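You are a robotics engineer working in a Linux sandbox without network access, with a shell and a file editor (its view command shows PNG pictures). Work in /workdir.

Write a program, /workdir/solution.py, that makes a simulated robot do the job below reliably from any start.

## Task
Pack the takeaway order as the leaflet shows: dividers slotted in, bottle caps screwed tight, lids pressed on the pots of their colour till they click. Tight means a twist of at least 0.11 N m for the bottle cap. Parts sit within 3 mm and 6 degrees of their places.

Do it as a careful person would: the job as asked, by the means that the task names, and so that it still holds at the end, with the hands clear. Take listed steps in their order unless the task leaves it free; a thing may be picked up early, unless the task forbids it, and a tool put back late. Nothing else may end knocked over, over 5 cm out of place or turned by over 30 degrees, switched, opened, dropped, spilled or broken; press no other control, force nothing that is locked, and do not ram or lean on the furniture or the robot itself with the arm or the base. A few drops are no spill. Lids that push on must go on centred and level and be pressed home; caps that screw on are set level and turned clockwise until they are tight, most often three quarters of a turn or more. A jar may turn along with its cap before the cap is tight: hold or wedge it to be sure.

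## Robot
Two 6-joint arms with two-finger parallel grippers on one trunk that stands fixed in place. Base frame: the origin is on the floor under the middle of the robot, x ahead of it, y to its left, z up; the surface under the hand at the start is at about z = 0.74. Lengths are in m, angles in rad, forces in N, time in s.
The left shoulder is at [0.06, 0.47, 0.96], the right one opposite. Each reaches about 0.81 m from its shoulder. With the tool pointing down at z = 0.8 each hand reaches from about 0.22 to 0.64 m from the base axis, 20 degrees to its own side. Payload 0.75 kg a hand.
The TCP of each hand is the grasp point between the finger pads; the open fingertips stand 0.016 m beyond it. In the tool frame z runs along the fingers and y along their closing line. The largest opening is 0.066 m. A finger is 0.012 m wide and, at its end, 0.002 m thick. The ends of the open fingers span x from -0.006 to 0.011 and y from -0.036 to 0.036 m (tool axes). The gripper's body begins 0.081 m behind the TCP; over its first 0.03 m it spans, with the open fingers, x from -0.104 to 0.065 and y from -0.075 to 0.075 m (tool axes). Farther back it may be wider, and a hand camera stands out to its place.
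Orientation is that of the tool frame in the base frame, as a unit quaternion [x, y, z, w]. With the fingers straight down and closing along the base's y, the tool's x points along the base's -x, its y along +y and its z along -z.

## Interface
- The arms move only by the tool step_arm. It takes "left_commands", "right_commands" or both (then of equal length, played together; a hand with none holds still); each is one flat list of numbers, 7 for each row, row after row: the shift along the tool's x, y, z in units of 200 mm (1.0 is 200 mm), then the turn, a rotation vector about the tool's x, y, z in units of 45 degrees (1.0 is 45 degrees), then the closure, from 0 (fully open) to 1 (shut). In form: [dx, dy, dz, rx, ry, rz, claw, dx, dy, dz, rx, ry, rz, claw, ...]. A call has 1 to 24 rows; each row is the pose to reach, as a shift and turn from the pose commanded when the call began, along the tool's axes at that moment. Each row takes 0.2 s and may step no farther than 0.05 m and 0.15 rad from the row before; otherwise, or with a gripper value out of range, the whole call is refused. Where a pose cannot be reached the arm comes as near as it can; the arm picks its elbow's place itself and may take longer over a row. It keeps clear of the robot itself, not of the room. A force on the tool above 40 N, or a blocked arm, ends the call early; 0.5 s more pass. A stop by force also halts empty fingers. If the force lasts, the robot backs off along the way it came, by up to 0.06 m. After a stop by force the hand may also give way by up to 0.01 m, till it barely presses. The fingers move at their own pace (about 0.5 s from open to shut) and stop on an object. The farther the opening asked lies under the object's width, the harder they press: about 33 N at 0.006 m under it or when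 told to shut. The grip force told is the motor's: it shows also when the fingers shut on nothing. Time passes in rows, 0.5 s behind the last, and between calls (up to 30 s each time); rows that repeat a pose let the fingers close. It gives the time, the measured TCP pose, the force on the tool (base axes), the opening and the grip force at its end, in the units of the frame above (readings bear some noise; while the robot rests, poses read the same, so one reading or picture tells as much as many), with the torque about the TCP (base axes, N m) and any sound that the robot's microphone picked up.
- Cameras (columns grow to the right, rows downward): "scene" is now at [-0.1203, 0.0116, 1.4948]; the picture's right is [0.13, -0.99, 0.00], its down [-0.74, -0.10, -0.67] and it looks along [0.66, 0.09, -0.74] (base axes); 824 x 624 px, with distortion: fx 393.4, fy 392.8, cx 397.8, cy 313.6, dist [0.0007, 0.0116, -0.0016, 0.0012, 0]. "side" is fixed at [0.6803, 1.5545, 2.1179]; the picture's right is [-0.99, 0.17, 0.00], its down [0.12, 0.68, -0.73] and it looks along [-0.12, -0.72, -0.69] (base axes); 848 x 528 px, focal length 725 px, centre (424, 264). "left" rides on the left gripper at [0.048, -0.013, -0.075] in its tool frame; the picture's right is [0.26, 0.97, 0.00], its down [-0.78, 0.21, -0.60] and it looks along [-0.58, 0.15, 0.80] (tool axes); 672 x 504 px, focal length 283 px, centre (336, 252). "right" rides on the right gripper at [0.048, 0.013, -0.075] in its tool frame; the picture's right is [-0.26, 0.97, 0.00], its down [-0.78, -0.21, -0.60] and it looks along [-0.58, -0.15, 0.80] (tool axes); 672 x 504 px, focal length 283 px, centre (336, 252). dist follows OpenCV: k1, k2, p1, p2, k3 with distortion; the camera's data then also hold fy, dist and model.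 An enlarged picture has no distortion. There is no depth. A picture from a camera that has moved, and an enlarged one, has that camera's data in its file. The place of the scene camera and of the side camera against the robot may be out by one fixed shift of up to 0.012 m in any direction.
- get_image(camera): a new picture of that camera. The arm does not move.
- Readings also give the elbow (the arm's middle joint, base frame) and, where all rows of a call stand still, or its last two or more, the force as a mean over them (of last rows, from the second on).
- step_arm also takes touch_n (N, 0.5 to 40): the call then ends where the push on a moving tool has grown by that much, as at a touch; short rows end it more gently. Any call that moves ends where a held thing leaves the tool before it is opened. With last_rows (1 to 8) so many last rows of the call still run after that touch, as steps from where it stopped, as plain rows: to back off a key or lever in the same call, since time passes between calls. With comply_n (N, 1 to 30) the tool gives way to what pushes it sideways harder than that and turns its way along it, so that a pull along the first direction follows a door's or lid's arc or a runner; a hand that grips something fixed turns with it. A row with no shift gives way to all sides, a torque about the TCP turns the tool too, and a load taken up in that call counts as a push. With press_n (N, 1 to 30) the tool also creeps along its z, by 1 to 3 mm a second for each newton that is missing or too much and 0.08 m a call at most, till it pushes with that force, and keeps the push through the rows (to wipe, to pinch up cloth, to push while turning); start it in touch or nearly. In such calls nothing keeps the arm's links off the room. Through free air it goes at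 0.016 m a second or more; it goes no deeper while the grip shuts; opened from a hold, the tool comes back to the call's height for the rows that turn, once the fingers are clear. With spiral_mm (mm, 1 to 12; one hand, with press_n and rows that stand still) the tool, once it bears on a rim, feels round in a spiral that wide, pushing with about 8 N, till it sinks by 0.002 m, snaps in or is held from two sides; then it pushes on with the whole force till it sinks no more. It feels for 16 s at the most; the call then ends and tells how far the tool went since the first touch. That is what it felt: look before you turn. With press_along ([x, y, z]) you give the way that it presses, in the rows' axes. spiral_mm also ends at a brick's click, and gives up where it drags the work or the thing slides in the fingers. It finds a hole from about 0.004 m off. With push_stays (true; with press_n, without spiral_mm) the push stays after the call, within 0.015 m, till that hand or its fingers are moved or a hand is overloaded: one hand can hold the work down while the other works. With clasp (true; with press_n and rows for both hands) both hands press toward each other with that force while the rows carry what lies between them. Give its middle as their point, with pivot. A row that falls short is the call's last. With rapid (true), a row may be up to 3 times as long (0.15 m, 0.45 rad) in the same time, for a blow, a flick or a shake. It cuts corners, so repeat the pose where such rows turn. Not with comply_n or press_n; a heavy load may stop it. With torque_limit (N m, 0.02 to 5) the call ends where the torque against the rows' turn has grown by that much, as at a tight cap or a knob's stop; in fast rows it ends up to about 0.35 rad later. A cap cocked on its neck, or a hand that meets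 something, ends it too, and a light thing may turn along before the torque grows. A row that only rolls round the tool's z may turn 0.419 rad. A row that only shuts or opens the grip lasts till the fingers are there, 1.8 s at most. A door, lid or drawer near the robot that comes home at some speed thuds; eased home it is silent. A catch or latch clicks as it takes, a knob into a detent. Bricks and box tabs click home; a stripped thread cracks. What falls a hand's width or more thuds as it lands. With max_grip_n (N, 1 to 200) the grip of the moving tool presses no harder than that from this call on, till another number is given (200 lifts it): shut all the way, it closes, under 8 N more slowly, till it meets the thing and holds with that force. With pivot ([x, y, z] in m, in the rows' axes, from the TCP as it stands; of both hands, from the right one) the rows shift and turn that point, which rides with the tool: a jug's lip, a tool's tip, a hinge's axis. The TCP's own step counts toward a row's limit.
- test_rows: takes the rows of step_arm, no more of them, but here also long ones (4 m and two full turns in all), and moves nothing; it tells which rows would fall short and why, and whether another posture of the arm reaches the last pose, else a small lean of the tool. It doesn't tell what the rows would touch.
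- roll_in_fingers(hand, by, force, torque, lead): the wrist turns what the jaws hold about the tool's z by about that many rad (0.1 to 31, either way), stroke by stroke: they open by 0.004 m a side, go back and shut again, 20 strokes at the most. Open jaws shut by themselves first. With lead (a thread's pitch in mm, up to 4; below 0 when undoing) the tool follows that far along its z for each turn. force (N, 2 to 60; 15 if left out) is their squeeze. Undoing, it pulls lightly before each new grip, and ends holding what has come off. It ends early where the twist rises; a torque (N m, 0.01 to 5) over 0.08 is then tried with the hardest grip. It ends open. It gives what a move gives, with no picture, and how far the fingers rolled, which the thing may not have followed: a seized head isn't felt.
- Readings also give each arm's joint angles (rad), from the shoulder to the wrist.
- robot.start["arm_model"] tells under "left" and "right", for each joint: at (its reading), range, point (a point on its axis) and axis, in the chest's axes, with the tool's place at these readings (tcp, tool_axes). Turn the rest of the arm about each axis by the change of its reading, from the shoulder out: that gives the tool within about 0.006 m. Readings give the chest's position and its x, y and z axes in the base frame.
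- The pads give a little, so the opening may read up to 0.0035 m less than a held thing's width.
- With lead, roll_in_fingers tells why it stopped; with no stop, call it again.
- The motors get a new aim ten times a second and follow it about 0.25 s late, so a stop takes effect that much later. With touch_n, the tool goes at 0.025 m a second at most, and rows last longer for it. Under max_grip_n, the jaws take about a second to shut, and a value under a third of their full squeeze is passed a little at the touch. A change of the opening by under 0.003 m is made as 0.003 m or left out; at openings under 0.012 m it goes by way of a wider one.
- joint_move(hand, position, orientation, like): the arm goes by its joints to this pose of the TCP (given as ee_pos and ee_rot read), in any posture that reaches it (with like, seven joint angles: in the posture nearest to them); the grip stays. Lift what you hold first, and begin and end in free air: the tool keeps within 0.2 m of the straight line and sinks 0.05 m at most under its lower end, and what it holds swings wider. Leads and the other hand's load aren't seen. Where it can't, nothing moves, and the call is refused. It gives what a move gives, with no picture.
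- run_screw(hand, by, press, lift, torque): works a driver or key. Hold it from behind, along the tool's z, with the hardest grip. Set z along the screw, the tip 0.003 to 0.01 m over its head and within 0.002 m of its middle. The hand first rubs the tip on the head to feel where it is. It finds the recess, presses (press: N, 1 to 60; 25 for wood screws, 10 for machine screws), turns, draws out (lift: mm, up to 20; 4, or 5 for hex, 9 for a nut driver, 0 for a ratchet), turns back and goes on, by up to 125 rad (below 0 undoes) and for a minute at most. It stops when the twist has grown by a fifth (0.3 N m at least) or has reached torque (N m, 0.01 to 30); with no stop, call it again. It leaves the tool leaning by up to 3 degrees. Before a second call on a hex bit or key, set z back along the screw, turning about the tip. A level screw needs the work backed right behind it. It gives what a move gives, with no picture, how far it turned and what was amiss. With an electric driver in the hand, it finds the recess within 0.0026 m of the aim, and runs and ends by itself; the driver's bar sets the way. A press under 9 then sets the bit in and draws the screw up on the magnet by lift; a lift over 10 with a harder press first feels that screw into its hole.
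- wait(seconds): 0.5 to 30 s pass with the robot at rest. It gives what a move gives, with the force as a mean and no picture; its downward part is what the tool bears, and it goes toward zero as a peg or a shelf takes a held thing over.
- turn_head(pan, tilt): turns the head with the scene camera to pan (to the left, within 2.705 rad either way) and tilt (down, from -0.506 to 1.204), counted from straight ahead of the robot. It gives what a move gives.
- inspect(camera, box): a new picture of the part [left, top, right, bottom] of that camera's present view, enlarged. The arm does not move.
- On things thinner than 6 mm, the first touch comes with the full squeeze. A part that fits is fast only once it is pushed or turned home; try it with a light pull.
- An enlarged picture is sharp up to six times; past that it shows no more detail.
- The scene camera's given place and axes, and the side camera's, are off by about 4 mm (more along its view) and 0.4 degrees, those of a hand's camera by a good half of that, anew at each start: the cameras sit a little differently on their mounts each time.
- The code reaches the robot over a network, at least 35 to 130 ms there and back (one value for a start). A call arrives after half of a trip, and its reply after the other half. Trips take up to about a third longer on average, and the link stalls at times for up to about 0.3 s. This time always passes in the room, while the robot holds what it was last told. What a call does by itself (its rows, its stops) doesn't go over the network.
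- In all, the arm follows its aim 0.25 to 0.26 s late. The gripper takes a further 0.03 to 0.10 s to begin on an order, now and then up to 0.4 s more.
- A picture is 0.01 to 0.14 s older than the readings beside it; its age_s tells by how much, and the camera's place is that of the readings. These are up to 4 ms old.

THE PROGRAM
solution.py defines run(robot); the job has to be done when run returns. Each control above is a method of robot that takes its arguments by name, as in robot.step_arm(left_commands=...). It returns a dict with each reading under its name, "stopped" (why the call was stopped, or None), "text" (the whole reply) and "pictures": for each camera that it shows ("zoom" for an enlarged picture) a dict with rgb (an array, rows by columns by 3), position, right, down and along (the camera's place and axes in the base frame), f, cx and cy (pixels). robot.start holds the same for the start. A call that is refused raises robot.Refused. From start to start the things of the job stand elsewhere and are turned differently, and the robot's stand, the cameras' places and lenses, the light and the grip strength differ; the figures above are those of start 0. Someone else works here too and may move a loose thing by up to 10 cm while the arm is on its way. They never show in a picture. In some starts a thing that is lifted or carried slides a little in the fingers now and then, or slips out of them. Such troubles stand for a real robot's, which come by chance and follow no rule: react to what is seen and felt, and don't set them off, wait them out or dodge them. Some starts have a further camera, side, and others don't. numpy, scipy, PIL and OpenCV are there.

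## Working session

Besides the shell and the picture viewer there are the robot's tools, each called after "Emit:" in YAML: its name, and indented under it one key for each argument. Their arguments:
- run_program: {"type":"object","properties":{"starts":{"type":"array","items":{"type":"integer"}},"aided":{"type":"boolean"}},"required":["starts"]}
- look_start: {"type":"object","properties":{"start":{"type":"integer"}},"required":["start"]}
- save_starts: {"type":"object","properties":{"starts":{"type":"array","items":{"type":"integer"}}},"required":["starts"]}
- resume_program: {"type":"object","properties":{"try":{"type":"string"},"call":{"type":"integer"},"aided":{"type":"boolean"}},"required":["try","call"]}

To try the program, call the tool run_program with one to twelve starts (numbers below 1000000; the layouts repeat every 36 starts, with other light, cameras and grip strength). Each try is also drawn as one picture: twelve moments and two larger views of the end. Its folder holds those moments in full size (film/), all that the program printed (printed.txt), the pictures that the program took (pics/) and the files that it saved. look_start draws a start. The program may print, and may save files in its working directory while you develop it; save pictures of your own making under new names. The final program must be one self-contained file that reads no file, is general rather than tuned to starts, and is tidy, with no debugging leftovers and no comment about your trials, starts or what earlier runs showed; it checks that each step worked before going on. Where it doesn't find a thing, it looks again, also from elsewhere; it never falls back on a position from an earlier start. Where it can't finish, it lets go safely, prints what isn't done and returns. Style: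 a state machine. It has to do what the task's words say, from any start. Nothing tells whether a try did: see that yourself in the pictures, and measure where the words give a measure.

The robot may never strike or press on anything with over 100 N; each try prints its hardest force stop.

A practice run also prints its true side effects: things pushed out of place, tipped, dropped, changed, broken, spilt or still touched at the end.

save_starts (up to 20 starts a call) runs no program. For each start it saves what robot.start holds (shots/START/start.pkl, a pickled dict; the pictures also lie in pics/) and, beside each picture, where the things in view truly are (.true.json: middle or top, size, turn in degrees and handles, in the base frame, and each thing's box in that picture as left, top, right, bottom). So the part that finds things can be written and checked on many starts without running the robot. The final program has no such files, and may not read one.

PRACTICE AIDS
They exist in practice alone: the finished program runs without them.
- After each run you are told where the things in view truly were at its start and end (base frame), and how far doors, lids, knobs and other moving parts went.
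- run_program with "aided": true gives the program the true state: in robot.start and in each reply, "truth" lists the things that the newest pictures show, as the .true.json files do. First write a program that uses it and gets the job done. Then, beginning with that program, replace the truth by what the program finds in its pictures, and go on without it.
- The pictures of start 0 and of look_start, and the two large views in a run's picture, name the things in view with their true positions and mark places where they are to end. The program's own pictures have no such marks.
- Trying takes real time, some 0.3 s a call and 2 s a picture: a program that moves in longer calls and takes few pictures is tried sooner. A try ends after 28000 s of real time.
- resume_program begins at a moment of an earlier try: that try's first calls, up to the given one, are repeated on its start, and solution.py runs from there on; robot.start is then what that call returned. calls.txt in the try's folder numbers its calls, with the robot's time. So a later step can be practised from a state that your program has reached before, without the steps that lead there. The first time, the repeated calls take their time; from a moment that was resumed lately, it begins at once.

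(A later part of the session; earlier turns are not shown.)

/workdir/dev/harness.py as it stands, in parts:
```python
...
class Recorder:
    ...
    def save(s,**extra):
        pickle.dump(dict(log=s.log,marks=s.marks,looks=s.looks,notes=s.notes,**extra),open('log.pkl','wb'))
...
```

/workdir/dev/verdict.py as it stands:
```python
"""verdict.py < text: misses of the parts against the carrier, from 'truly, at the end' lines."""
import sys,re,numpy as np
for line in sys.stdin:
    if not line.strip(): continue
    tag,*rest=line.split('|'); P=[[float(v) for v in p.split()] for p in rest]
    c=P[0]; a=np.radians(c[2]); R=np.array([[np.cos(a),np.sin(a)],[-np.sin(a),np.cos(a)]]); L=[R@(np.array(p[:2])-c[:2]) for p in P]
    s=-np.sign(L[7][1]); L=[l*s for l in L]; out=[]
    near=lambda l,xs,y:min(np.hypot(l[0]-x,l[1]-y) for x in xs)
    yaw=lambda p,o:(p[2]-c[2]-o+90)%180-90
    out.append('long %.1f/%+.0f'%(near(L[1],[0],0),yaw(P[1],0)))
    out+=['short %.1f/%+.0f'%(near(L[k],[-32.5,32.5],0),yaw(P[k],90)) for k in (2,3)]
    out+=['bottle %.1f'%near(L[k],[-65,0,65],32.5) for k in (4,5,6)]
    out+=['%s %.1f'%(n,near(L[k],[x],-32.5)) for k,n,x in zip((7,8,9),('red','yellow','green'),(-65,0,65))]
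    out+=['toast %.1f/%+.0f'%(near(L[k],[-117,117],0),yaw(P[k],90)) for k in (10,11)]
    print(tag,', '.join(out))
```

Emit:
run_program:
  starts: [254,256,257,258,259,261,262,263,265,266,268,269]

```text
start 254: the program ran to its end; ended at 1138 s after 858 calls; force stops 0; side effects: none; picture: runs/043_start254/film.png
truly, at the start (base frame, m): takeaway carrier middle [0.395, 0.096, 0.757], turned 152.0 degrees; long divider middle [0.316, -0.21, 0.766], turned -89.0 degrees; short divider middle [0.236, -0.211, 0.766], turned -89.0 degrees; short divider middle [0.276, -0.211, 0.766], turned -89.0 degrees; ayran bottle middle [0.391, 0.339, 0.8], turned -87.0 degrees; ayran bottle middle [0.538, 0.324, 0.8], turned 34.0 degrees; ayran bottle middle [0.284, 0.336, 0.8], turned 139.0 degrees; relish pot middle [0.591, -0.301, 0.766], turned 13.0 degrees; mustard pot middle [0.623, -0.175, 0.766], turned -179.0 degrees; herb dip pot middle [0.511, -0.205, 0.766], turned -105.0 degrees; wrapped toast middle [0.415, 0.526, 0.78], turned 67.0 degrees; wrapped toast middle [0.324, 0.26, 0.78], turned -174.0 degrees; bottle cap middle [0.643, 0.416, 0.747], turned -56.0 degrees; bottle cap middle [0.456, 0.419, 0.747], turned 87.0 degrees; bottle cap middle [0.268, 0.433, 0.747], turned -77.0 degrees; red pot lid middle [0.419, -0.219, 0.745], turned -89.0 degrees
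truly, at the end (base frame, m): takeaway carrier middle [0.391, 0.088, 0.757], turned 153.0 degrees; long divider middle [0.391, 0.088, 0.762], turned -27.0 degrees; short divider middle [0.363, 0.102, 0.762], turned -117.0 degrees; short divider middle [0.42, 0.073, 0.762], turned -115.0 degrees; ayran bottle middle [0.35, 0.147, 0.803], turned -113.0 degrees; ayran bottle middle [0.465, 0.087, 0.803], turned -5.0 degrees; ayran bottle middle [0.408, 0.116, 0.803], turned 125.0 degrees; relish pot middle [0.319, 0.089, 0.769], turned 106.0 degrees; mustard pot middle [0.377, 0.059, 0.769], turned 169.0 degrees; herb dip pot middle [0.434, 0.03, 0.769], turned -114.0 degrees; wrapped toast middle [0.287, 0.142, 0.783], turned -117.0 degrees; wrapped toast middle [0.495, 0.034, 0.783], turned 63.0 degrees; bottle cap middle [0.408, 0.116, 0.859], turned 81.0 degrees; bottle cap middle [0.465, 0.087, 0.859], turned -141.0 degrees; bottle cap middle [0.35, 0.147, 0.859], turned 72.0 degrees; red pot lid middle [0.319, 0.089, 0.793], turned 159.0 degrees
The order is packed.

start 256: the program ran to its end; ended at 1384 s after 1060 calls; force stops 0; side effects: none; picture: runs/043_start256/film.png
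truly, at the start (base frame, m): takeaway carrier middle [0.499, 0.131, 0.757], turned -83.0 degrees; long divider middle [0.382, -0.182, 0.766], turned -96.0 degrees; short divider middle [0.303, -0.173, 0.766], turned -96.0 degrees; short divider middle [0.343, -0.177, 0.766], turned -96.0 degrees; ayran bottle middle [0.536, 0.322, 0.8], turned 87.0 degrees; ayran bottle middle [0.632, 0.129, 0.8], turned 152.0 degrees; ayran bottle middle [0.535, 0.619, 0.8], turned 163.0 degrees; relish pot middle [0.635, -0.406, 0.766], turned 121.0 degrees; mustard pot middle [0.579, -0.083, 0.766], turned 173.0 degrees; herb dip pot middle [0.519, -0.258, 0.766], turned -66.0 degrees; wrapped toast middle [0.352, 0.331, 0.78], turned -161.0 degrees; wrapped toast middle [0.388, 0.512, 0.78], turned -139.0 degrees; bottle cap middle [0.392, 0.426, 0.747], turned 90.0 degrees; bottle cap middle [0.374, 0.257, 0.747], turned 126.0 degrees; bottle cap middle [0.296, 0.453, 0.747], turned 166.0 degrees; red pot lid middle [0.366, -0.027, 0.745], turned 9.0 degrees
truly, at the end (base frame, m): takeaway carrier middle [0.488, 0.134, 0.757], turned -85.0 degrees; long divider middle [0.487, 0.134, 0.762], turned -85.0 degrees; short divider middle [0.485, 0.166, 0.762], turned 5.0 degrees; short divider middle [0.491, 0.101, 0.762], turned 3.0 degrees; ayran bottle middle [0.52, 0.137, 0.803], turned 6.0 degrees; ayran bottle middle [0.514, 0.202, 0.803], turned 115.0 degrees; ayran bottle middle [0.527, 0.073, 0.803], turned 80.0 degrees; relish pot middle [0.448, 0.197, 0.769], turned 152.0 degrees; mustard pot middle [0.457, 0.131, 0.769], turned 176.0 degrees; herb dip pot middle [0.461, 0.065, 0.769], turned -6.0 degrees; wrapped toast middle [0.497, 0.017, 0.783], turned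 5.0 degrees; wrapped toast middle [0.476, 0.251, 0.783], turned -174.0 degrees; bottle cap middle [0.52, 0.137, 0.859], turned -165.0 degrees; bottle cap middle [0.527, 0.073, 0.859], turned -118.0 degrees; bottle cap middle [0.514, 0.202, 0.859], turned -56.0 degrees; red pot lid middle [0.448, 0.197, 0.794], turned 60.0 degrees
The order is packed.

start 257: the program ran to its end; ended at 1120 s after 862 calls; force stops 0; side effects: none; picture: runs/043_start257/film.png
truly, at the start (base frame, m): takeaway carrier middle [0.368, 0.169, 0.757], turned 15.0 degrees; long divider middle [0.314, -0.222, 0.766], turned -97.0 degrees; short divider middle [0.234, -0.213, 0.766], turned -97.0 degrees; short divider middle [0.274, -0.217, 0.766], turned -97.0 degrees; ayran bottle middle [0.528, 0.333, 0.8], turned 36.0 degrees; ayran bottle middle [0.362, 0.598, 0.8], turned -150.0 degrees; ayran bottle middle [0.588, 0.137, 0.8], turned -47.0 degrees; relish pot middle [0.509, -0.21, 0.766], turned 21.0 degrees; mustard pot middle [0.55, -0.028, 0.766], turned -10.0 degrees; herb dip pot middle [0.339, -0.396, 0.766], turned 95.0 degrees; wrapped toast middle [0.306, 0.358, 0.78], turned -81.0 degrees; wrapped toast middle [0.643, 0.392, 0.78], turned -155.0 degrees; bottle cap middle [0.467, 0.467, 0.747], turned -122.0 degrees; bottle cap middle [0.392, 0.467, 0.747], turned 150.0 degrees; bottle cap middle [0.56, 0.544, 0.747], turned -142.0 degrees; red pot lid middle [0.26, -0.038, 0.745], turned 162.0 degrees
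truly, at the end (base frame, m): takeaway carrier middle [0.369, 0.167, 0.757], turned 17.0 degrees; long divider middle [0.369, 0.167, 0.762], turned 17.0 degrees; short divider middle [0.339, 0.157, 0.762], turned 106.0 degrees; short divider middle [0.4, 0.176, 0.762], turned -73.0 degrees; ayran bottle middle [0.422, 0.217, 0.803], turned 16.0 degrees; ayran bottle middle [0.298, 0.18, 0.803], turned 114.0 degrees; ayran bottle middle [0.359, 0.198, 0.803], turned 6.0 degrees; relish pot middle [0.316, 0.116, 0.769], turned -16.0 degrees; mustard pot middle [0.378, 0.135, 0.769], turned 4.0 degrees; herb dip pot middle [0.441, 0.154, 0.769], turned 23.0 degrees; wrapped toast middle [0.48, 0.202, 0.783], turned -73.0 degrees; wrapped toast middle [0.257, 0.133, 0.783], turned 107.0 degrees; bottle cap middle [0.298, 0.18, 0.859], turned -56.0 degrees; bottle cap middle [0.359, 0.198, 0.859], turned -72.0 degrees; bottle cap middle [0.422, 0.217, 0.859], turned -24.0 degrees; red pot lid middle [0.315, 0.116, 0.794], turned 135.0 degrees
carry: the green pot does not show in the fingers
The order is packed.

start 258: the program ran to its end; ended at 1470 s after 1140 calls; force stops 0; side effects: none; picture: runs/043_start258/film.png
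truly, at the start (base frame, m): takeaway carrier middle [0.433, -0.006, 0.757], turned -86.0 degrees; long divider middle [0.328, -0.281, 0.766], turned -88.0 degrees; short divider middle [0.248, -0.285, 0.766], turned -88.0 degrees; short divider middle [0.288, -0.283, 0.766], turned -88.0 degrees; ayran bottle middle [0.533, 0.249, 0.8], turned -108.0 degrees; ayran bottle middle [0.594, 0.148, 0.8], turned 123.0 degrees; ayran bottle middle [0.708, 0.344, 0.8], turned 41.0 degrees; relish pot middle [0.419, -0.339, 0.766], turned -151.0 degrees; mustard pot middle [0.581, -0.148, 0.766], turned -45.0 degrees; herb dip pot middle [0.457, -0.228, 0.766], turned 101.0 degrees; wrapped toast middle [0.384, 0.274, 0.78], turned 180.0 degrees; wrapped toast middle [0.413, 0.429, 0.78], turned 159.0 degrees; bottle cap middle [0.37, 0.175, 0.747], turned 82.0 degrees; bottle cap middle [0.308, -0.016, 0.747], turned -79.0 degrees; bottle cap middle [0.309, 0.122, 0.747], turned 29.0 degrees; red pot lid middle [0.307, -0.084, 0.745], turned -2.0 degrees
truly, at the end (base frame, m): takeaway carrier middle [0.427, -0.008, 0.757], turned -86.0 degrees; long divider middle [0.427, -0.008, 0.762], turned -86.0 degrees; short divider middle [0.429, -0.041, 0.762], turned -177.0 degrees; short divider middle [0.424, 0.024, 0.762], turned 4.0 degrees; ayran bottle middle [0.456, 0.06, 0.803], turned -145.0 degrees; ayran bottle middle [0.458, -0.007, 0.803], turned 50.0 degrees; ayran bottle middle [0.464, -0.071, 0.803], turned -37.0 degrees; relish pot middle [0.392, 0.055, 0.769], turned -100.0 degrees; mustard pot middle [0.396, -0.01, 0.769], turned -30.0 degrees; herb dip pot middle [0.398, -0.075, 0.769], turned -148.0 degrees; wrapped toast middle [0.433, -0.124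, 0.783], turned -176.0 degrees; wrapped toast middle [0.42, 0.109, 0.783], turned -176.0 degrees; bottle cap middle [0.464, -0.071, 0.859], turned -83.0 degrees; bottle cap middle [0.456, 0.06, 0.859], turned 96.0 degrees; bottle cap middle [0.458, -0.007, 0.859], turned 162.0 degrees; red pot lid middle [0.392, 0.055, 0.793], turned 10.0 degrees
carry: stopped in row 7 (left hand): the held thing left the tool; the commanded pose is now the measured one
The order is packed.

start 259: the program ran to its end; ended at 1518 s after 1092 calls; force stops 0; side effects: none; picture: runs/043_start259/film.png
truly, at the start (base frame, m): takeaway carrier middle [0.437, 0.035, 0.757], turned -90.0 degrees; long divider middle [0.316, -0.291, 0.766], turned -90.0 degrees; short divider middle [0.236, -0.291, 0.766], turned -90.0 degrees; short divider middle [0.276, -0.291, 0.766], turned -90.0 degrees; ayran bottle middle [0.584, 0.165, 0.8], turned -63.0 degrees; ayran bottle middle [0.551, 0.529, 0.8], turned -47.0 degrees; ayran bottle middle [0.398, 0.462, 0.8], turned 155.0 degrees; relish pot middle [0.488, -0.356, 0.766], turned -1.0 degrees; mustard pot middle [0.589, -0.434, 0.766], turned -18.0 degrees; herb dip pot middle [0.553, -0.1, 0.766], turned 77.0 degrees; wrapped toast middle [0.456, 0.261, 0.78], turned 9.0 degrees; wrapped toast middle [0.686, 0.302, 0.78], turned -125.0 degrees; bottle cap middle [0.296, 0.178, 0.747], turned -139.0 degrees; bottle cap middle [0.367, 0.362, 0.747], turned -90.0 degrees; bottle cap middle [0.519, 0.43, 0.747], turned -113.0 degrees; red pot lid middle [0.465, -0.162, 0.745], turned -3.0 degrees
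truly, at the end (base frame, m): takeaway carrier middle [0.43, 0.034, 0.757], turned -91.0 degrees; long divider middle [0.43, 0.033, 0.762], turned 89.0 degrees; short divider middle [0.429, 0.001, 0.762], turned -1.0 degrees; short divider middle [0.431, 0.065, 0.762], turned 1.0 degrees; ayran bottle middle [0.462, -0.032, 0.803], turned -146.0 degrees; ayran bottle middle [0.463, 0.033, 0.803], turned 172.0 degrees; ayran bottle middle [0.464, 0.097, 0.803], turned 64.0 degrees; relish pot middle [0.4, 0.099, 0.769], turned 56.0 degrees; mustard pot middle [0.399, 0.034, 0.769], turned 23.0 degrees; herb dip pot middle [0.397, -0.032, 0.769], turned -7.0 degrees; wrapped toast middle [0.432, 0.15, 0.783], turned -1.0 degrees; wrapped toast middle [0.428, -0.083, 0.783], turned 0.0 degrees; bottle cap middle [0.463, 0.033, 0.859], turned -22.0 degrees; bottle cap middle [0.464, 0.097, 0.859], turned 36.0 degrees; bottle cap middle [0.462, -0.032, 0.859], turned 0.0 degrees; red pot lid middle [0.4, 0.099, 0.793], turned -12.0 degrees
put_back: the toast has slid in the fingers
The order is packed.

start 261: the program ran to its end; ended at 1171 s after 856 calls; force stops 0; side effects: none; picture: runs/043_start261/film.png
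truly, at the start (base frame, m): takeaway carrier middle [0.456, 0.255, 0.757], turned -177.0 degrees; long divider middle [0.339, -0.097, 0.766], turned -91.0 degrees; short divider middle [0.259, -0.096, 0.766], turned -91.0 degrees; short divider middle [0.299, -0.097, 0.766], turned -91.0 degrees; ayran bottle middle [0.564, 0.077, 0.8], turned 3.0 degrees; ayran bottle middle [0.506, 0.448, 0.8], turned -164.0 degrees; ayran bottle middle [0.557, 0.643, 0.8], turned 52.0 degrees; relish pot middle [0.505, -0.323, 0.766], turned -10.0 degrees; mustard pot middle [0.678, -0.203, 0.766], turned 85.0 degrees; herb dip pot middle [0.572, -0.012, 0.766], turned -116.0 degrees; wrapped toast middle [0.329, 0.496, 0.78], turned 53.0 degrees; wrapped toast middle [0.329, 0.594, 0.78], turned 170.0 degrees; bottle cap middle [0.236, 0.275, 0.747], turned -171.0 degrees; bottle cap middle [0.393, 0.681, 0.747], turned 63.0 degrees; bottle cap middle [0.282, 0.707, 0.747], turned 55.0 degrees; red pot lid middle [0.418, -0.023, 0.745], turned 155.0 degrees
truly, at the end (base frame, m): takeaway carrier middle [0.457, 0.26, 0.757], turned -177.0 degrees; long divider middle [0.457, 0.26, 0.762], turned 3.0 degrees; short divider middle [0.49, 0.262, 0.762], turned -86.0 degrees; short divider middle [0.425, 0.258, 0.762], turned -87.0 degrees; ayran bottle middle [0.456, 0.291, 0.803], turned 41.0 degrees; ayran bottle middle [0.391, 0.289, 0.803], turned 153.0 degrees; ayran bottle middle [0.522, 0.296, 0.803], turned 6.0 degrees; relish pot middle [0.395, 0.223, 0.769], turned 56.0 degrees; mustard pot middle [0.46, 0.228, 0.769], turned 142.0 degrees; herb dip pot middle [0.524, 0.232, 0.769], turned -37.0 degrees; wrapped toast middle [0.34, 0.254, 0.783], turned -86.0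 degrees; wrapped toast middle [0.574, 0.267, 0.783], turned 93.0 degrees; bottle cap middle [0.522, 0.296, 0.859], turned 127.0 degrees; bottle cap middle [0.456, 0.291, 0.859], turned 176.0 degrees; bottle cap middle [0.391, 0.289, 0.859], turned 131.0 degrees; red pot lid middle [0.395, 0.223, 0.793], turned -42.0 degrees
choose: no hand can get at the short divider
The order is packed.

start 262: the program ran to its end; ended at 1210 s after 944 calls; force stops 0; side effects: none; picture: runs/043_start262/film.png
truly, at the start (base frame, m): takeaway carrier middle [0.426, 0.134, 0.757], turned -94.0 degrees; long divider middle [0.306, -0.187, 0.766], turned -95.0 degrees; short divider middle [0.227, -0.18, 0.766], turned -95.0 degrees; short divider middle [0.267, -0.184, 0.766], turned -95.0 degrees; ayran bottle middle [0.291, 0.143, 0.8], turned -36.0 degrees; ayran bottle middle [0.628, 0.464, 0.8], turned 14.0 degrees; ayran bottle middle [0.59, 0.56, 0.8], turned -112.0 degrees; relish pot middle [0.679, -0.259, 0.766], turned -93.0 degrees; mustard pot middle [0.397, -0.102, 0.766], turned 113.0 degrees; herb dip pot middle [0.549, -0.136, 0.766], turned 146.0 degrees; wrapped toast middle [0.583, 0.346, 0.78], turned -104.0 degrees; wrapped toast middle [0.448, 0.471, 0.78], turned -12.0 degrees; bottle cap middle [0.587, 0.173, 0.747], turned 149.0 degrees; bottle cap middle [0.249, 0.573, 0.747], turned -134.0 degrees; bottle cap middle [0.368, 0.617, 0.747], turned 12.0 degrees; red pot lid middle [0.464, -0.21, 0.745], turned -95.0 degrees
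truly, at the end (base frame, m): takeaway carrier middle [0.426, 0.137, 0.757], turned -97.0 degrees; long divider middle [0.425, 0.137, 0.762], turned -97.0 degrees; short divider middle [0.429, 0.169, 0.762], turned 173.0 degrees; short divider middle [0.421, 0.105, 0.762], turned -7.0 degrees; ayran bottle middle [0.458, 0.133, 0.803], turned -93.0 degrees; ayran bottle middle [0.45, 0.068, 0.803], turned -92.0 degrees; ayran bottle middle [0.467, 0.198, 0.803], turned 122.0 degrees; relish pot middle [0.401, 0.206, 0.769], turned -123.0 degrees; mustard pot middle [0.394, 0.141, 0.769], turned 120.0 degrees; herb dip pot middle [0.385, 0.078, 0.769], turned -172.0 degrees; wrapped toast middle [0.44, 0.253, 0.783], turned 173.0 degrees; wrapped toast middle [0.411, 0.02, 0.783], turned -7.0 degrees; bottle cap middle [0.467, 0.198, 0.859], turned -66.0 degrees; bottle cap middle [0.458, 0.133, 0.859], turned -68.0 degrees; bottle cap middle [0.451, 0.068, 0.859], turned 67.0 degrees; red pot lid middle [0.401, 0.206, 0.793], turned -123.0 degrees
The order is packed.

start 263: the program ran to its end; ended at 1319 s after 1003 calls; force stops 0; side effects: none; picture: runs/043_start263/film.png
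truly, at the start (base frame, m): takeaway carrier middle [0.396, -0.01, 0.757], turned -91.0 degrees; long divider middle [0.339, -0.298, 0.766], turned -87.0 degrees; short divider middle [0.259, -0.303, 0.766], turned -87.0 degrees; short divider middle [0.299, -0.3, 0.766], turned -87.0 degrees; ayran bottle middle [0.509, 0.255, 0.8], turned -121.0 degrees; ayran bottle middle [0.647, 0.355, 0.8], turned 122.0 degrees; ayran bottle middle [0.436, 0.379, 0.8], turned 16.0 degrees; relish pot middle [0.43, -0.218, 0.766], turned -153.0 degrees; mustard pot middle [0.561, -0.148, 0.766], turned 122.0 degrees; herb dip pot middle [0.686, -0.36, 0.766], turned 113.0 degrees; wrapped toast middle [0.325, 0.243, 0.78], turned 141.0 degrees; wrapped toast middle [0.571, 0.12, 0.78], turned 81.0 degrees; bottle cap middle [0.267, 0.052, 0.747], turned -64.0 degrees; bottle cap middle [0.235, 0.474, 0.747], turned -26.0 degrees; bottle cap middle [0.297, 0.331, 0.747], turned 147.0 degrees; red pot lid middle [0.258, -0.159, 0.745], turned -106.0 degrees
truly, at the end (base frame, m): takeaway carrier middle [0.386, -0.008, 0.757], turned -92.0 degrees; long divider middle [0.386, -0.007, 0.762], turned -92.0 degrees; short divider middle [0.388, 0.025, 0.762], turned -2.0 degrees; short divider middle [0.385, -0.039, 0.762], turned 178.0 degrees; ayran bottle middle [0.418, -0.01, 0.803], turned 168.0 degrees; ayran bottle middle [0.416, -0.075, 0.803], turned 49.0 degrees; ayran bottle middle [0.423, 0.055, 0.803], turned -84.0 degrees; relish pot middle [0.357, 0.059, 0.769], turned -128.0 degrees; mustard pot middle [0.354, -0.007, 0.769], turned 132.0 degrees; herb dip pot middle [0.351, -0.071, 0.769], turned 57.0 degrees; wrapped toast middle [0.39, 0.109, 0.783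], turned 178.0 degrees; wrapped toast middle [0.381, -0.124, 0.783], turned -3.0 degrees; bottle cap middle [0.418, -0.01, 0.859], turned 43.0 degrees; bottle cap middle [0.423, 0.055, 0.859], turned 165.0 degrees; bottle cap middle [0.416, -0.075, 0.859], turned -164.0 degrees; red pot lid middle [0.357, 0.059, 0.793], turned -168.0 degrees
approach: the short divider is not where it was
The order is packed.

start 265: the program ran to its end; ended at 1214 s after 901 calls; force stops 0; side effects: none; picture: runs/043_start265/film.png
truly, at the start (base frame, m): takeaway carrier middle [0.433, 0.106, 0.757], turned -90.0 degrees; long divider middle [0.34, -0.225, 0.766], turned -82.0 degrees; short divider middle [0.261, -0.236, 0.766], turned -82.0 degrees; short divider middle [0.301, -0.231, 0.766], turned -82.0 degrees; ayran bottle middle [0.589, 0.468, 0.8], turned -84.0 degrees; ayran bottle middle [0.364, 0.436, 0.8], turned -140.0 degrees; ayran bottle middle [0.627, 0.29, 0.8], turned 142.0 degrees; relish pot middle [0.429, -0.184, 0.766], turned -176.0 degrees; mustard pot middle [0.565, -0.15, 0.766], turned 165.0 degrees; herb dip pot middle [0.523, -0.258, 0.766], turned -52.0 degrees; wrapped toast middle [0.516, 0.316, 0.78], turned -20.0 degrees; wrapped toast middle [0.301, 0.291, 0.78], turned 10.0 degrees; bottle cap middle [0.252, 0.131, 0.747], turned -133.0 degrees; bottle cap middle [0.274, 0.436, 0.747], turned 0.0 degrees; bottle cap middle [0.433, 0.552, 0.747], turned -89.0 degrees; red pot lid middle [0.557, -0.035, 0.745], turned 42.0 degrees
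truly, at the end (base frame, m): takeaway carrier middle [0.428, 0.107, 0.757], turned -90.0 degrees; long divider middle [0.428, 0.107, 0.762], turned 90.0 degrees; short divider middle [0.428, 0.075, 0.762], turned 179.0 degrees; short divider middle [0.429, 0.14, 0.762], turned 0.0 degrees; ayran bottle middle [0.461, 0.108, 0.803], turned -156.0 degrees; ayran bottle middle [0.462, 0.173, 0.803], turned 142.0 degrees; ayran bottle middle [0.461, 0.042, 0.803], turned 62.0 degrees; relish pot middle [0.396, 0.173, 0.769], turned -95.0 degrees; mustard pot middle [0.397, 0.106, 0.769], turned -163.0 degrees; herb dip pot middle [0.396, 0.042, 0.769], turned 4.0 degrees; wrapped toast middle [0.427, -0.011, 0.783], turned 0.0 degrees; wrapped toast middle [0.429, 0.224, 0.783], turned -1.0 degrees; bottle cap middle [0.462, 0.173, 0.859], turned 69.0 degrees; bottle cap middle [0.461, 0.108, 0.859], turned 122.0 degrees; bottle cap middle [0.461, 0.042, 0.859], turned 9.0 degrees; red pot lid middle [0.396, 0.173, 0.793], turned 18.0 degrees
The order is packed.

start 266: the program ran to its end; ended at 1121 s after 878 calls; force stops 0; side effects: none; picture: runs/043_start266/film.png
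truly, at the start (base frame, m): takeaway carrier middle [0.425, 0.167, 0.757], turned -90.0 degrees; long divider middle [0.311, -0.087, 0.766], turned -96.0 degrees; short divider middle [0.231, -0.079, 0.766], turned -96.0 degrees; short divider middle [0.271, -0.083, 0.766], turned -96.0 degrees; ayran bottle middle [0.575, 0.153, 0.8], turned 162.0 degrees; ayran bottle middle [0.557, 0.482, 0.8], turned -13.0 degrees; ayran bottle middle [0.448, 0.55, 0.8], turned -129.0 degrees; relish pot middle [0.68, -0.234, 0.766], turned 176.0 degrees; mustard pot middle [0.584, -0.183, 0.766], turned -123.0 degrees; herb dip pot middle [0.509, -0.053, 0.766], turned 158.0 degrees; wrapped toast middle [0.409, 0.341, 0.78], turned 178.0 degrees; wrapped toast middle [0.359, 0.438, 0.78], turned -51.0 degrees; bottle cap middle [0.266, 0.564, 0.747], turned 142.0 degrees; bottle cap middle [0.363, 0.624, 0.747], turned 1.0 degrees; bottle cap middle [0.287, 0.213, 0.747], turned 114.0 degrees; red pot lid middle [0.388, -0.13, 0.745], turned -168.0 degrees
truly, at the end (base frame, m): takeaway carrier middle [0.417, 0.167, 0.757], turned -90.0 degrees; long divider middle [0.417, 0.166, 0.762], turned -90.0 degrees; short divider middle [0.417, 0.134, 0.762], turned 0.0 degrees; short divider middle [0.418, 0.199, 0.762], turned 0.0 degrees; ayran bottle middle [0.385, 0.167, 0.803], turned 89.0 degrees; ayran bottle middle [0.384, 0.233, 0.803], turned -102.0 degrees; ayran bottle middle [0.384, 0.102, 0.803], turned 145.0 degrees; relish pot middle [0.449, 0.101, 0.769], turned 135.0 degrees; mustard pot middle [0.45, 0.166, 0.769], turned 25.0 degrees; herb dip pot middle [0.45, 0.232, 0.769], turned -36.0 degrees; wrapped toast middle [0.416, 0.049, 0.783], turned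 179.0 degrees; wrapped toast middle [0.417, 0.283, 0.783], turned 0.0 degrees; bottle cap middle [0.385, 0.167, 0.859], turned -143.0 degrees; bottle cap middle [0.384, 0.233, 0.859], turned 95.0 degrees; bottle cap middle [0.384, 0.102, 0.859], turned -70.0 degrees; red pot lid middle [0.449, 0.101, 0.793], turned 125.0 degrees
The order is packed.

start 268: the program ran to its end; ended at 1340 s after 1007 calls; force stops 0; side effects: none; picture: runs/043_start268/film.png
truly, at the start (base frame, m): takeaway carrier middle [0.483, 0.123, 0.757], turned 91.0 degrees; long divider middle [0.326, -0.148, 0.766], turned -93.0 degrees; short divider middle [0.246, -0.144, 0.766], turned -93.0 degrees; short divider middle [0.286, -0.146, 0.766], turned -93.0 degrees; ayran bottle middle [0.473, 0.339, 0.8], turned -91.0 degrees; ayran bottle middle [0.512, 0.588, 0.8], turned 81.0 degrees; ayran bottle middle [0.611, 0.331, 0.8], turned -176.0 degrees; relish pot middle [0.478, -0.298, 0.766], turned -101.0 degrees; mustard pot middle [0.706, -0.31, 0.766], turned -65.0 degrees; herb dip pot middle [0.595, -0.235, 0.766], turned -167.0 degrees; wrapped toast middle [0.336, 0.127, 0.78], turned 23.0 degrees; wrapped toast middle [0.277, 0.47, 0.78], turned 108.0 degrees; bottle cap middle [0.414, -0.084, 0.747], turned 156.0 degrees; bottle cap middle [0.354, 0.503, 0.747], turned -141.0 degrees; bottle cap middle [0.458, 0.483, 0.747], turned 60.0 degrees; red pot lid middle [0.514, -0.211, 0.745], turned -179.0 degrees
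truly, at the end (base frame, m): takeaway carrier middle [0.472, 0.123, 0.757], turned 90.0 degrees; long divider middle [0.472, 0.124, 0.762], turned -90.0 degrees; short divider middle [0.472, 0.091, 0.762], turned 0.0 degrees; short divider middle [0.472, 0.156, 0.762], turned 1.0 degrees; ayran bottle middle [0.505, 0.124, 0.803], turned -137.0 degrees; ayran bottle middle [0.505, 0.058, 0.803], turned -12.0 degrees; ayran bottle middle [0.504, 0.189, 0.803], turned 142.0 degrees; relish pot middle [0.439, 0.189, 0.769], turned -101.0 degrees; mustard pot middle [0.439, 0.123, 0.769], turned -12.0 degrees; herb dip pot middle [0.44, 0.058, 0.769], turned -100.0 degrees; wrapped toast middle [0.471, 0.24, 0.783], turned 0.0 degrees; wrapped toast middle [0.472, 0.006, 0.783], turned 0.0 degrees; bottle cap middle [0.504, 0.189, 0.859], turned -35.0 degrees; bottle cap middle [0.505, 0.124, 0.859], turned 15.0 degrees; bottle cap middle [0.505, 0.058, 0.859], turned 178.0 degrees; red pot lid middle [0.439, 0.189, 0.793], turned 154.0 degrees
carry: stopped in row 8 (left hand): the held thing left the tool; the commanded pose is now the measured one
The order is packed.

start 269: the program ran to its end; ended at 1419 s after 1013 calls; force stops 0; side effects: none; picture: runs/043_start269/film.png
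truly, at the start (base frame, m): takeaway carrier middle [0.412, 0.074, 0.757], turned -106.0 degrees; long divider middle [0.361, -0.268, 0.766], turned -85.0 degrees; short divider middle [0.281, -0.275, 0.766], turned -85.0 degrees; short divider middle [0.321, -0.272, 0.766], turned -85.0 degrees; ayran bottle middle [0.615, 0.145, 0.8], turned -40.0 degrees; ayran bottle middle [0.406, 0.323, 0.8], turned 175.0 degrees; ayran bottle middle [0.728, 0.379, 0.8], turned -158.0 degrees; relish pot middle [0.654, -0.373, 0.766], turned -79.0 degrees; mustard pot middle [0.642, -0.087, 0.766], turned 65.0 degrees; herb dip pot middle [0.659, -0.19, 0.766], turned 69.0 degrees; wrapped toast middle [0.574, -0.048, 0.78], turned -90.0 degrees; wrapped toast middle [0.594, 0.393, 0.78], turned -62.0 degrees; bottle cap middle [0.321, 0.441, 0.747], turned -96.0 degrees; bottle cap middle [0.563, 0.53, 0.747], turned -132.0 degrees; bottle cap middle [0.48, 0.445, 0.747], turned -14.0 degrees; red pot lid middle [0.537, -0.24, 0.745], turned -127.0 degrees
truly, at the end (base frame, m): takeaway carrier middle [0.398, 0.079, 0.757], turned -106.0 degrees; long divider middle [0.398, 0.079, 0.762], turned -106.0 degrees; short divider middle [0.389, 0.048, 0.762], turned 164.0 degrees; short divider middle [0.407, 0.11, 0.762], turned 164.0 degrees; ayran bottle middle [0.448, 0.132, 0.803], turned -102.0 degrees; ayran bottle middle [0.411, 0.007, 0.803], turned 127.0 degrees; ayran bottle middle [0.43, 0.07, 0.803], turned 112.0 degrees; relish pot middle [0.385, 0.151, 0.769], turned -59.0 degrees; mustard pot middle [0.366, 0.088, 0.769], turned 71.0 degrees; herb dip pot middle [0.35, 0.024, 0.769], turned 153.0 degrees; wrapped toast middle [0.43, 0.191, 0.783],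 turned -16.0 degrees; wrapped toast middle [0.366, -0.033, 0.783], turned -16.0 degrees; bottle cap middle [0.448, 0.132, 0.859], turned 34.0 degrees; bottle cap middle [0.411, 0.007, 0.859], turned 0.0 degrees; bottle cap middle [0.43, 0.07, 0.859], turned 121.0 degrees; red pot lid middle [0.385, 0.151, 0.793], turned -161.0 degrees
The order is packed.
```

```bash
cd /workdir; python3 dev/verdict.py <<'E'
254|391 88 153|391 88 -27|363 102 -117|420 73 -115|350 147|465 87|408 116|319 89|377 59|434 30|287 142 -117|495 34 63
256|488 134 -85|487 134 -85|485 166 5|491 101 3|520 137|514 202|527 73|448 197|457 131|461 65|497 17 5|476 251 -174
257|369 167 17|369 167 17|339 157 106|400 176 -73|422 217|298 180|359 198|316 116|378 135|441 154|480 202 -73|257 133 107
258|427 -8 -86|427 -8 -86|429 -41 -177|424 24 4|456 60|458 -7|464 -71|392 55|396 -10|398 -75|433 -124 -176|420 109 -176
259|430 34 -91|430 33 89|429 1 -1|431 65 1|462 -32|463 33|464 97|400 99|399 34|397 -32|432 150 -1|428 -83 0
261|457 260 -177|457 260 3|490 262 -86|425 258 -87|456 291|391 289|522 296|395 223|460 228|524 232|340 254 -86|574 267 93
262|426 137 -97|425 137 -97|429 169 173|421 105 -7|458 133|450 68|467 198|401 206|394 141|385 78|440 253 173|411 20 -7
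263|386 -8 -92|386 -7 -92|388 25 -2|385 -39 178|418 -10|416 -75|423 55|357 59|354 -7|351 -71|390 109 178|381 -124 -3
265|428 107 -90|428 107 90|428 75 179|429 140 0|461 108|462 173|461 42|396 173|397 106|396 42|427 -11 0|429 224 -1
266|417 167 -90|417 166 -90|417 134 0|418 199 0|385 167|384 233|384 102|449 101|450 166|450 232|416 49 179|417 283 0
268|472 123 90|472 124 -90|472 91 0|472 156 1|505 124|505 58|504 189|439 189|439 123|440 58|471 240 0|472 6 0
269|398 79 -106|398 79 -106|389 48 164|407 110 164|448 132|411 7|430 70|385 151|366 88|350 24|430 191 -16|366 -33 -16
E
cat > /tmp/endsheet.py <<'E'
import glob,os,sys
from PIL import Image,ImageDraw
ds=sorted(glob.glob(f'/workdir/runs/{sys.argv[1]}_start*'))
sheet=Image.new('RGB',(4*400,3*300))
for k,d in enumerate(ds):
    f=sorted(glob.glob(d+'/pics/*.png'),key=lambda f:int(os.path.basename(f).split('_')[0]))[-3]
    im=Image.open(f).convert('RGB').resize((400,300),Image.LANCZOS); ImageDraw.Draw(im).text((4,4),d.split('_')[-1],fill=(255,255,0))
    sheet.paste(im,(k%4*400,k//4*300))
sheet.save('/tmp/endsheet0.png')
E
python3 /tmp/endsheet.py 043
```

```text
254 long 0.0/+0, short 1.2/+0, short 0.2/+2, bottle 2.2, bottle 1.4, bottle 2.4, red 0.8, yellow 0.8, green 0.5, toast 0.9/+0, toast 0.9/+0
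256 long 1.0/+0, short 0.4/+0, short 0.6/-2, bottle 0.4, bottle 0.8, bottle 1.3, red 2.2, yellow 1.4, green 1.4, toast 1.3/+0, toast 1.9/+1
257 long 0.0/+0, short 1.2/-1, short 0.5/+0, bottle 0.4, bottle 1.1, bottle 0.5, red 1.0, yellow 1.0, green 1.0, toast 1.2/+0, toast 0.2/+0
258 long 0.0/+0, short 0.6/-1, short 0.8/+0, bottle 1.4, bottle 1.9, bottle 0.4, red 2.0, yellow 1.4, green 1.1, toast 2.3/+0, toast 1.2/+0
259 long 1.0/+0, short 0.7/+0, short 1.6/+2, bottle 0.8, bottle 0.7, bottle 1.5, red 1.5, yellow 1.6, green 1.7, toast 1.0/+0, toast 0.0/+1
261 long 0.0/+0, short 0.6/+1, short 0.5/+0, bottle 1.6, bottle 0.6, bottle 1.8, red 1.7, yellow 1.4, green 1.1, toast 0.2/+1, toast 0.9/+0
262 long 1.0/+0, short 1.0/+0, short 1.1/+0, bottle 0.3, bottle 0.6, bottle 0.9, red 0.8, yellow 0.3, green 1.8, toast 0.3/+0, toast 1.1/+0
263 long 1.0/+0, short 1.0/+0, short 1.5/+0, bottle 1.0, bottle 0.9, bottle 2.4, red 1.5, yellow 0.5, green 0.9, toast 0.1/+0, toast 1.3/-1
265 long 0.0/+0, short 0.5/-1, short 1.1/+0, bottle 1.1, bottle 1.8, bottle 0.5, red 1.1, yellow 1.8, green 0.5, toast 1.4/+0, toast 1.0/-1
266 long 1.0/+0, short 0.5/+0, short 1.1/+0, bottle 0.5, bottle 1.1, bottle 0.5, red 1.1, yellow 1.1, green 0.5, toast 1.4/-1, toast 1.0/+0
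268 long 1.0/+0, short 0.5/+0, short 0.5/+1, bottle 1.1, bottle 0.5, bottle 1.1, red 1.1, yellow 0.5, green 0.5, toast 1.0/+0, toast 0.0/+0
269 long 0.0/+0, short 0.2/+0, short 0.2/+0, bottle 1.0, bottle 0.6, bottle 0.8, red 0.6, yellow 0.8, green 1.9, toast 0.5/+0, toast 0.5/+0
```

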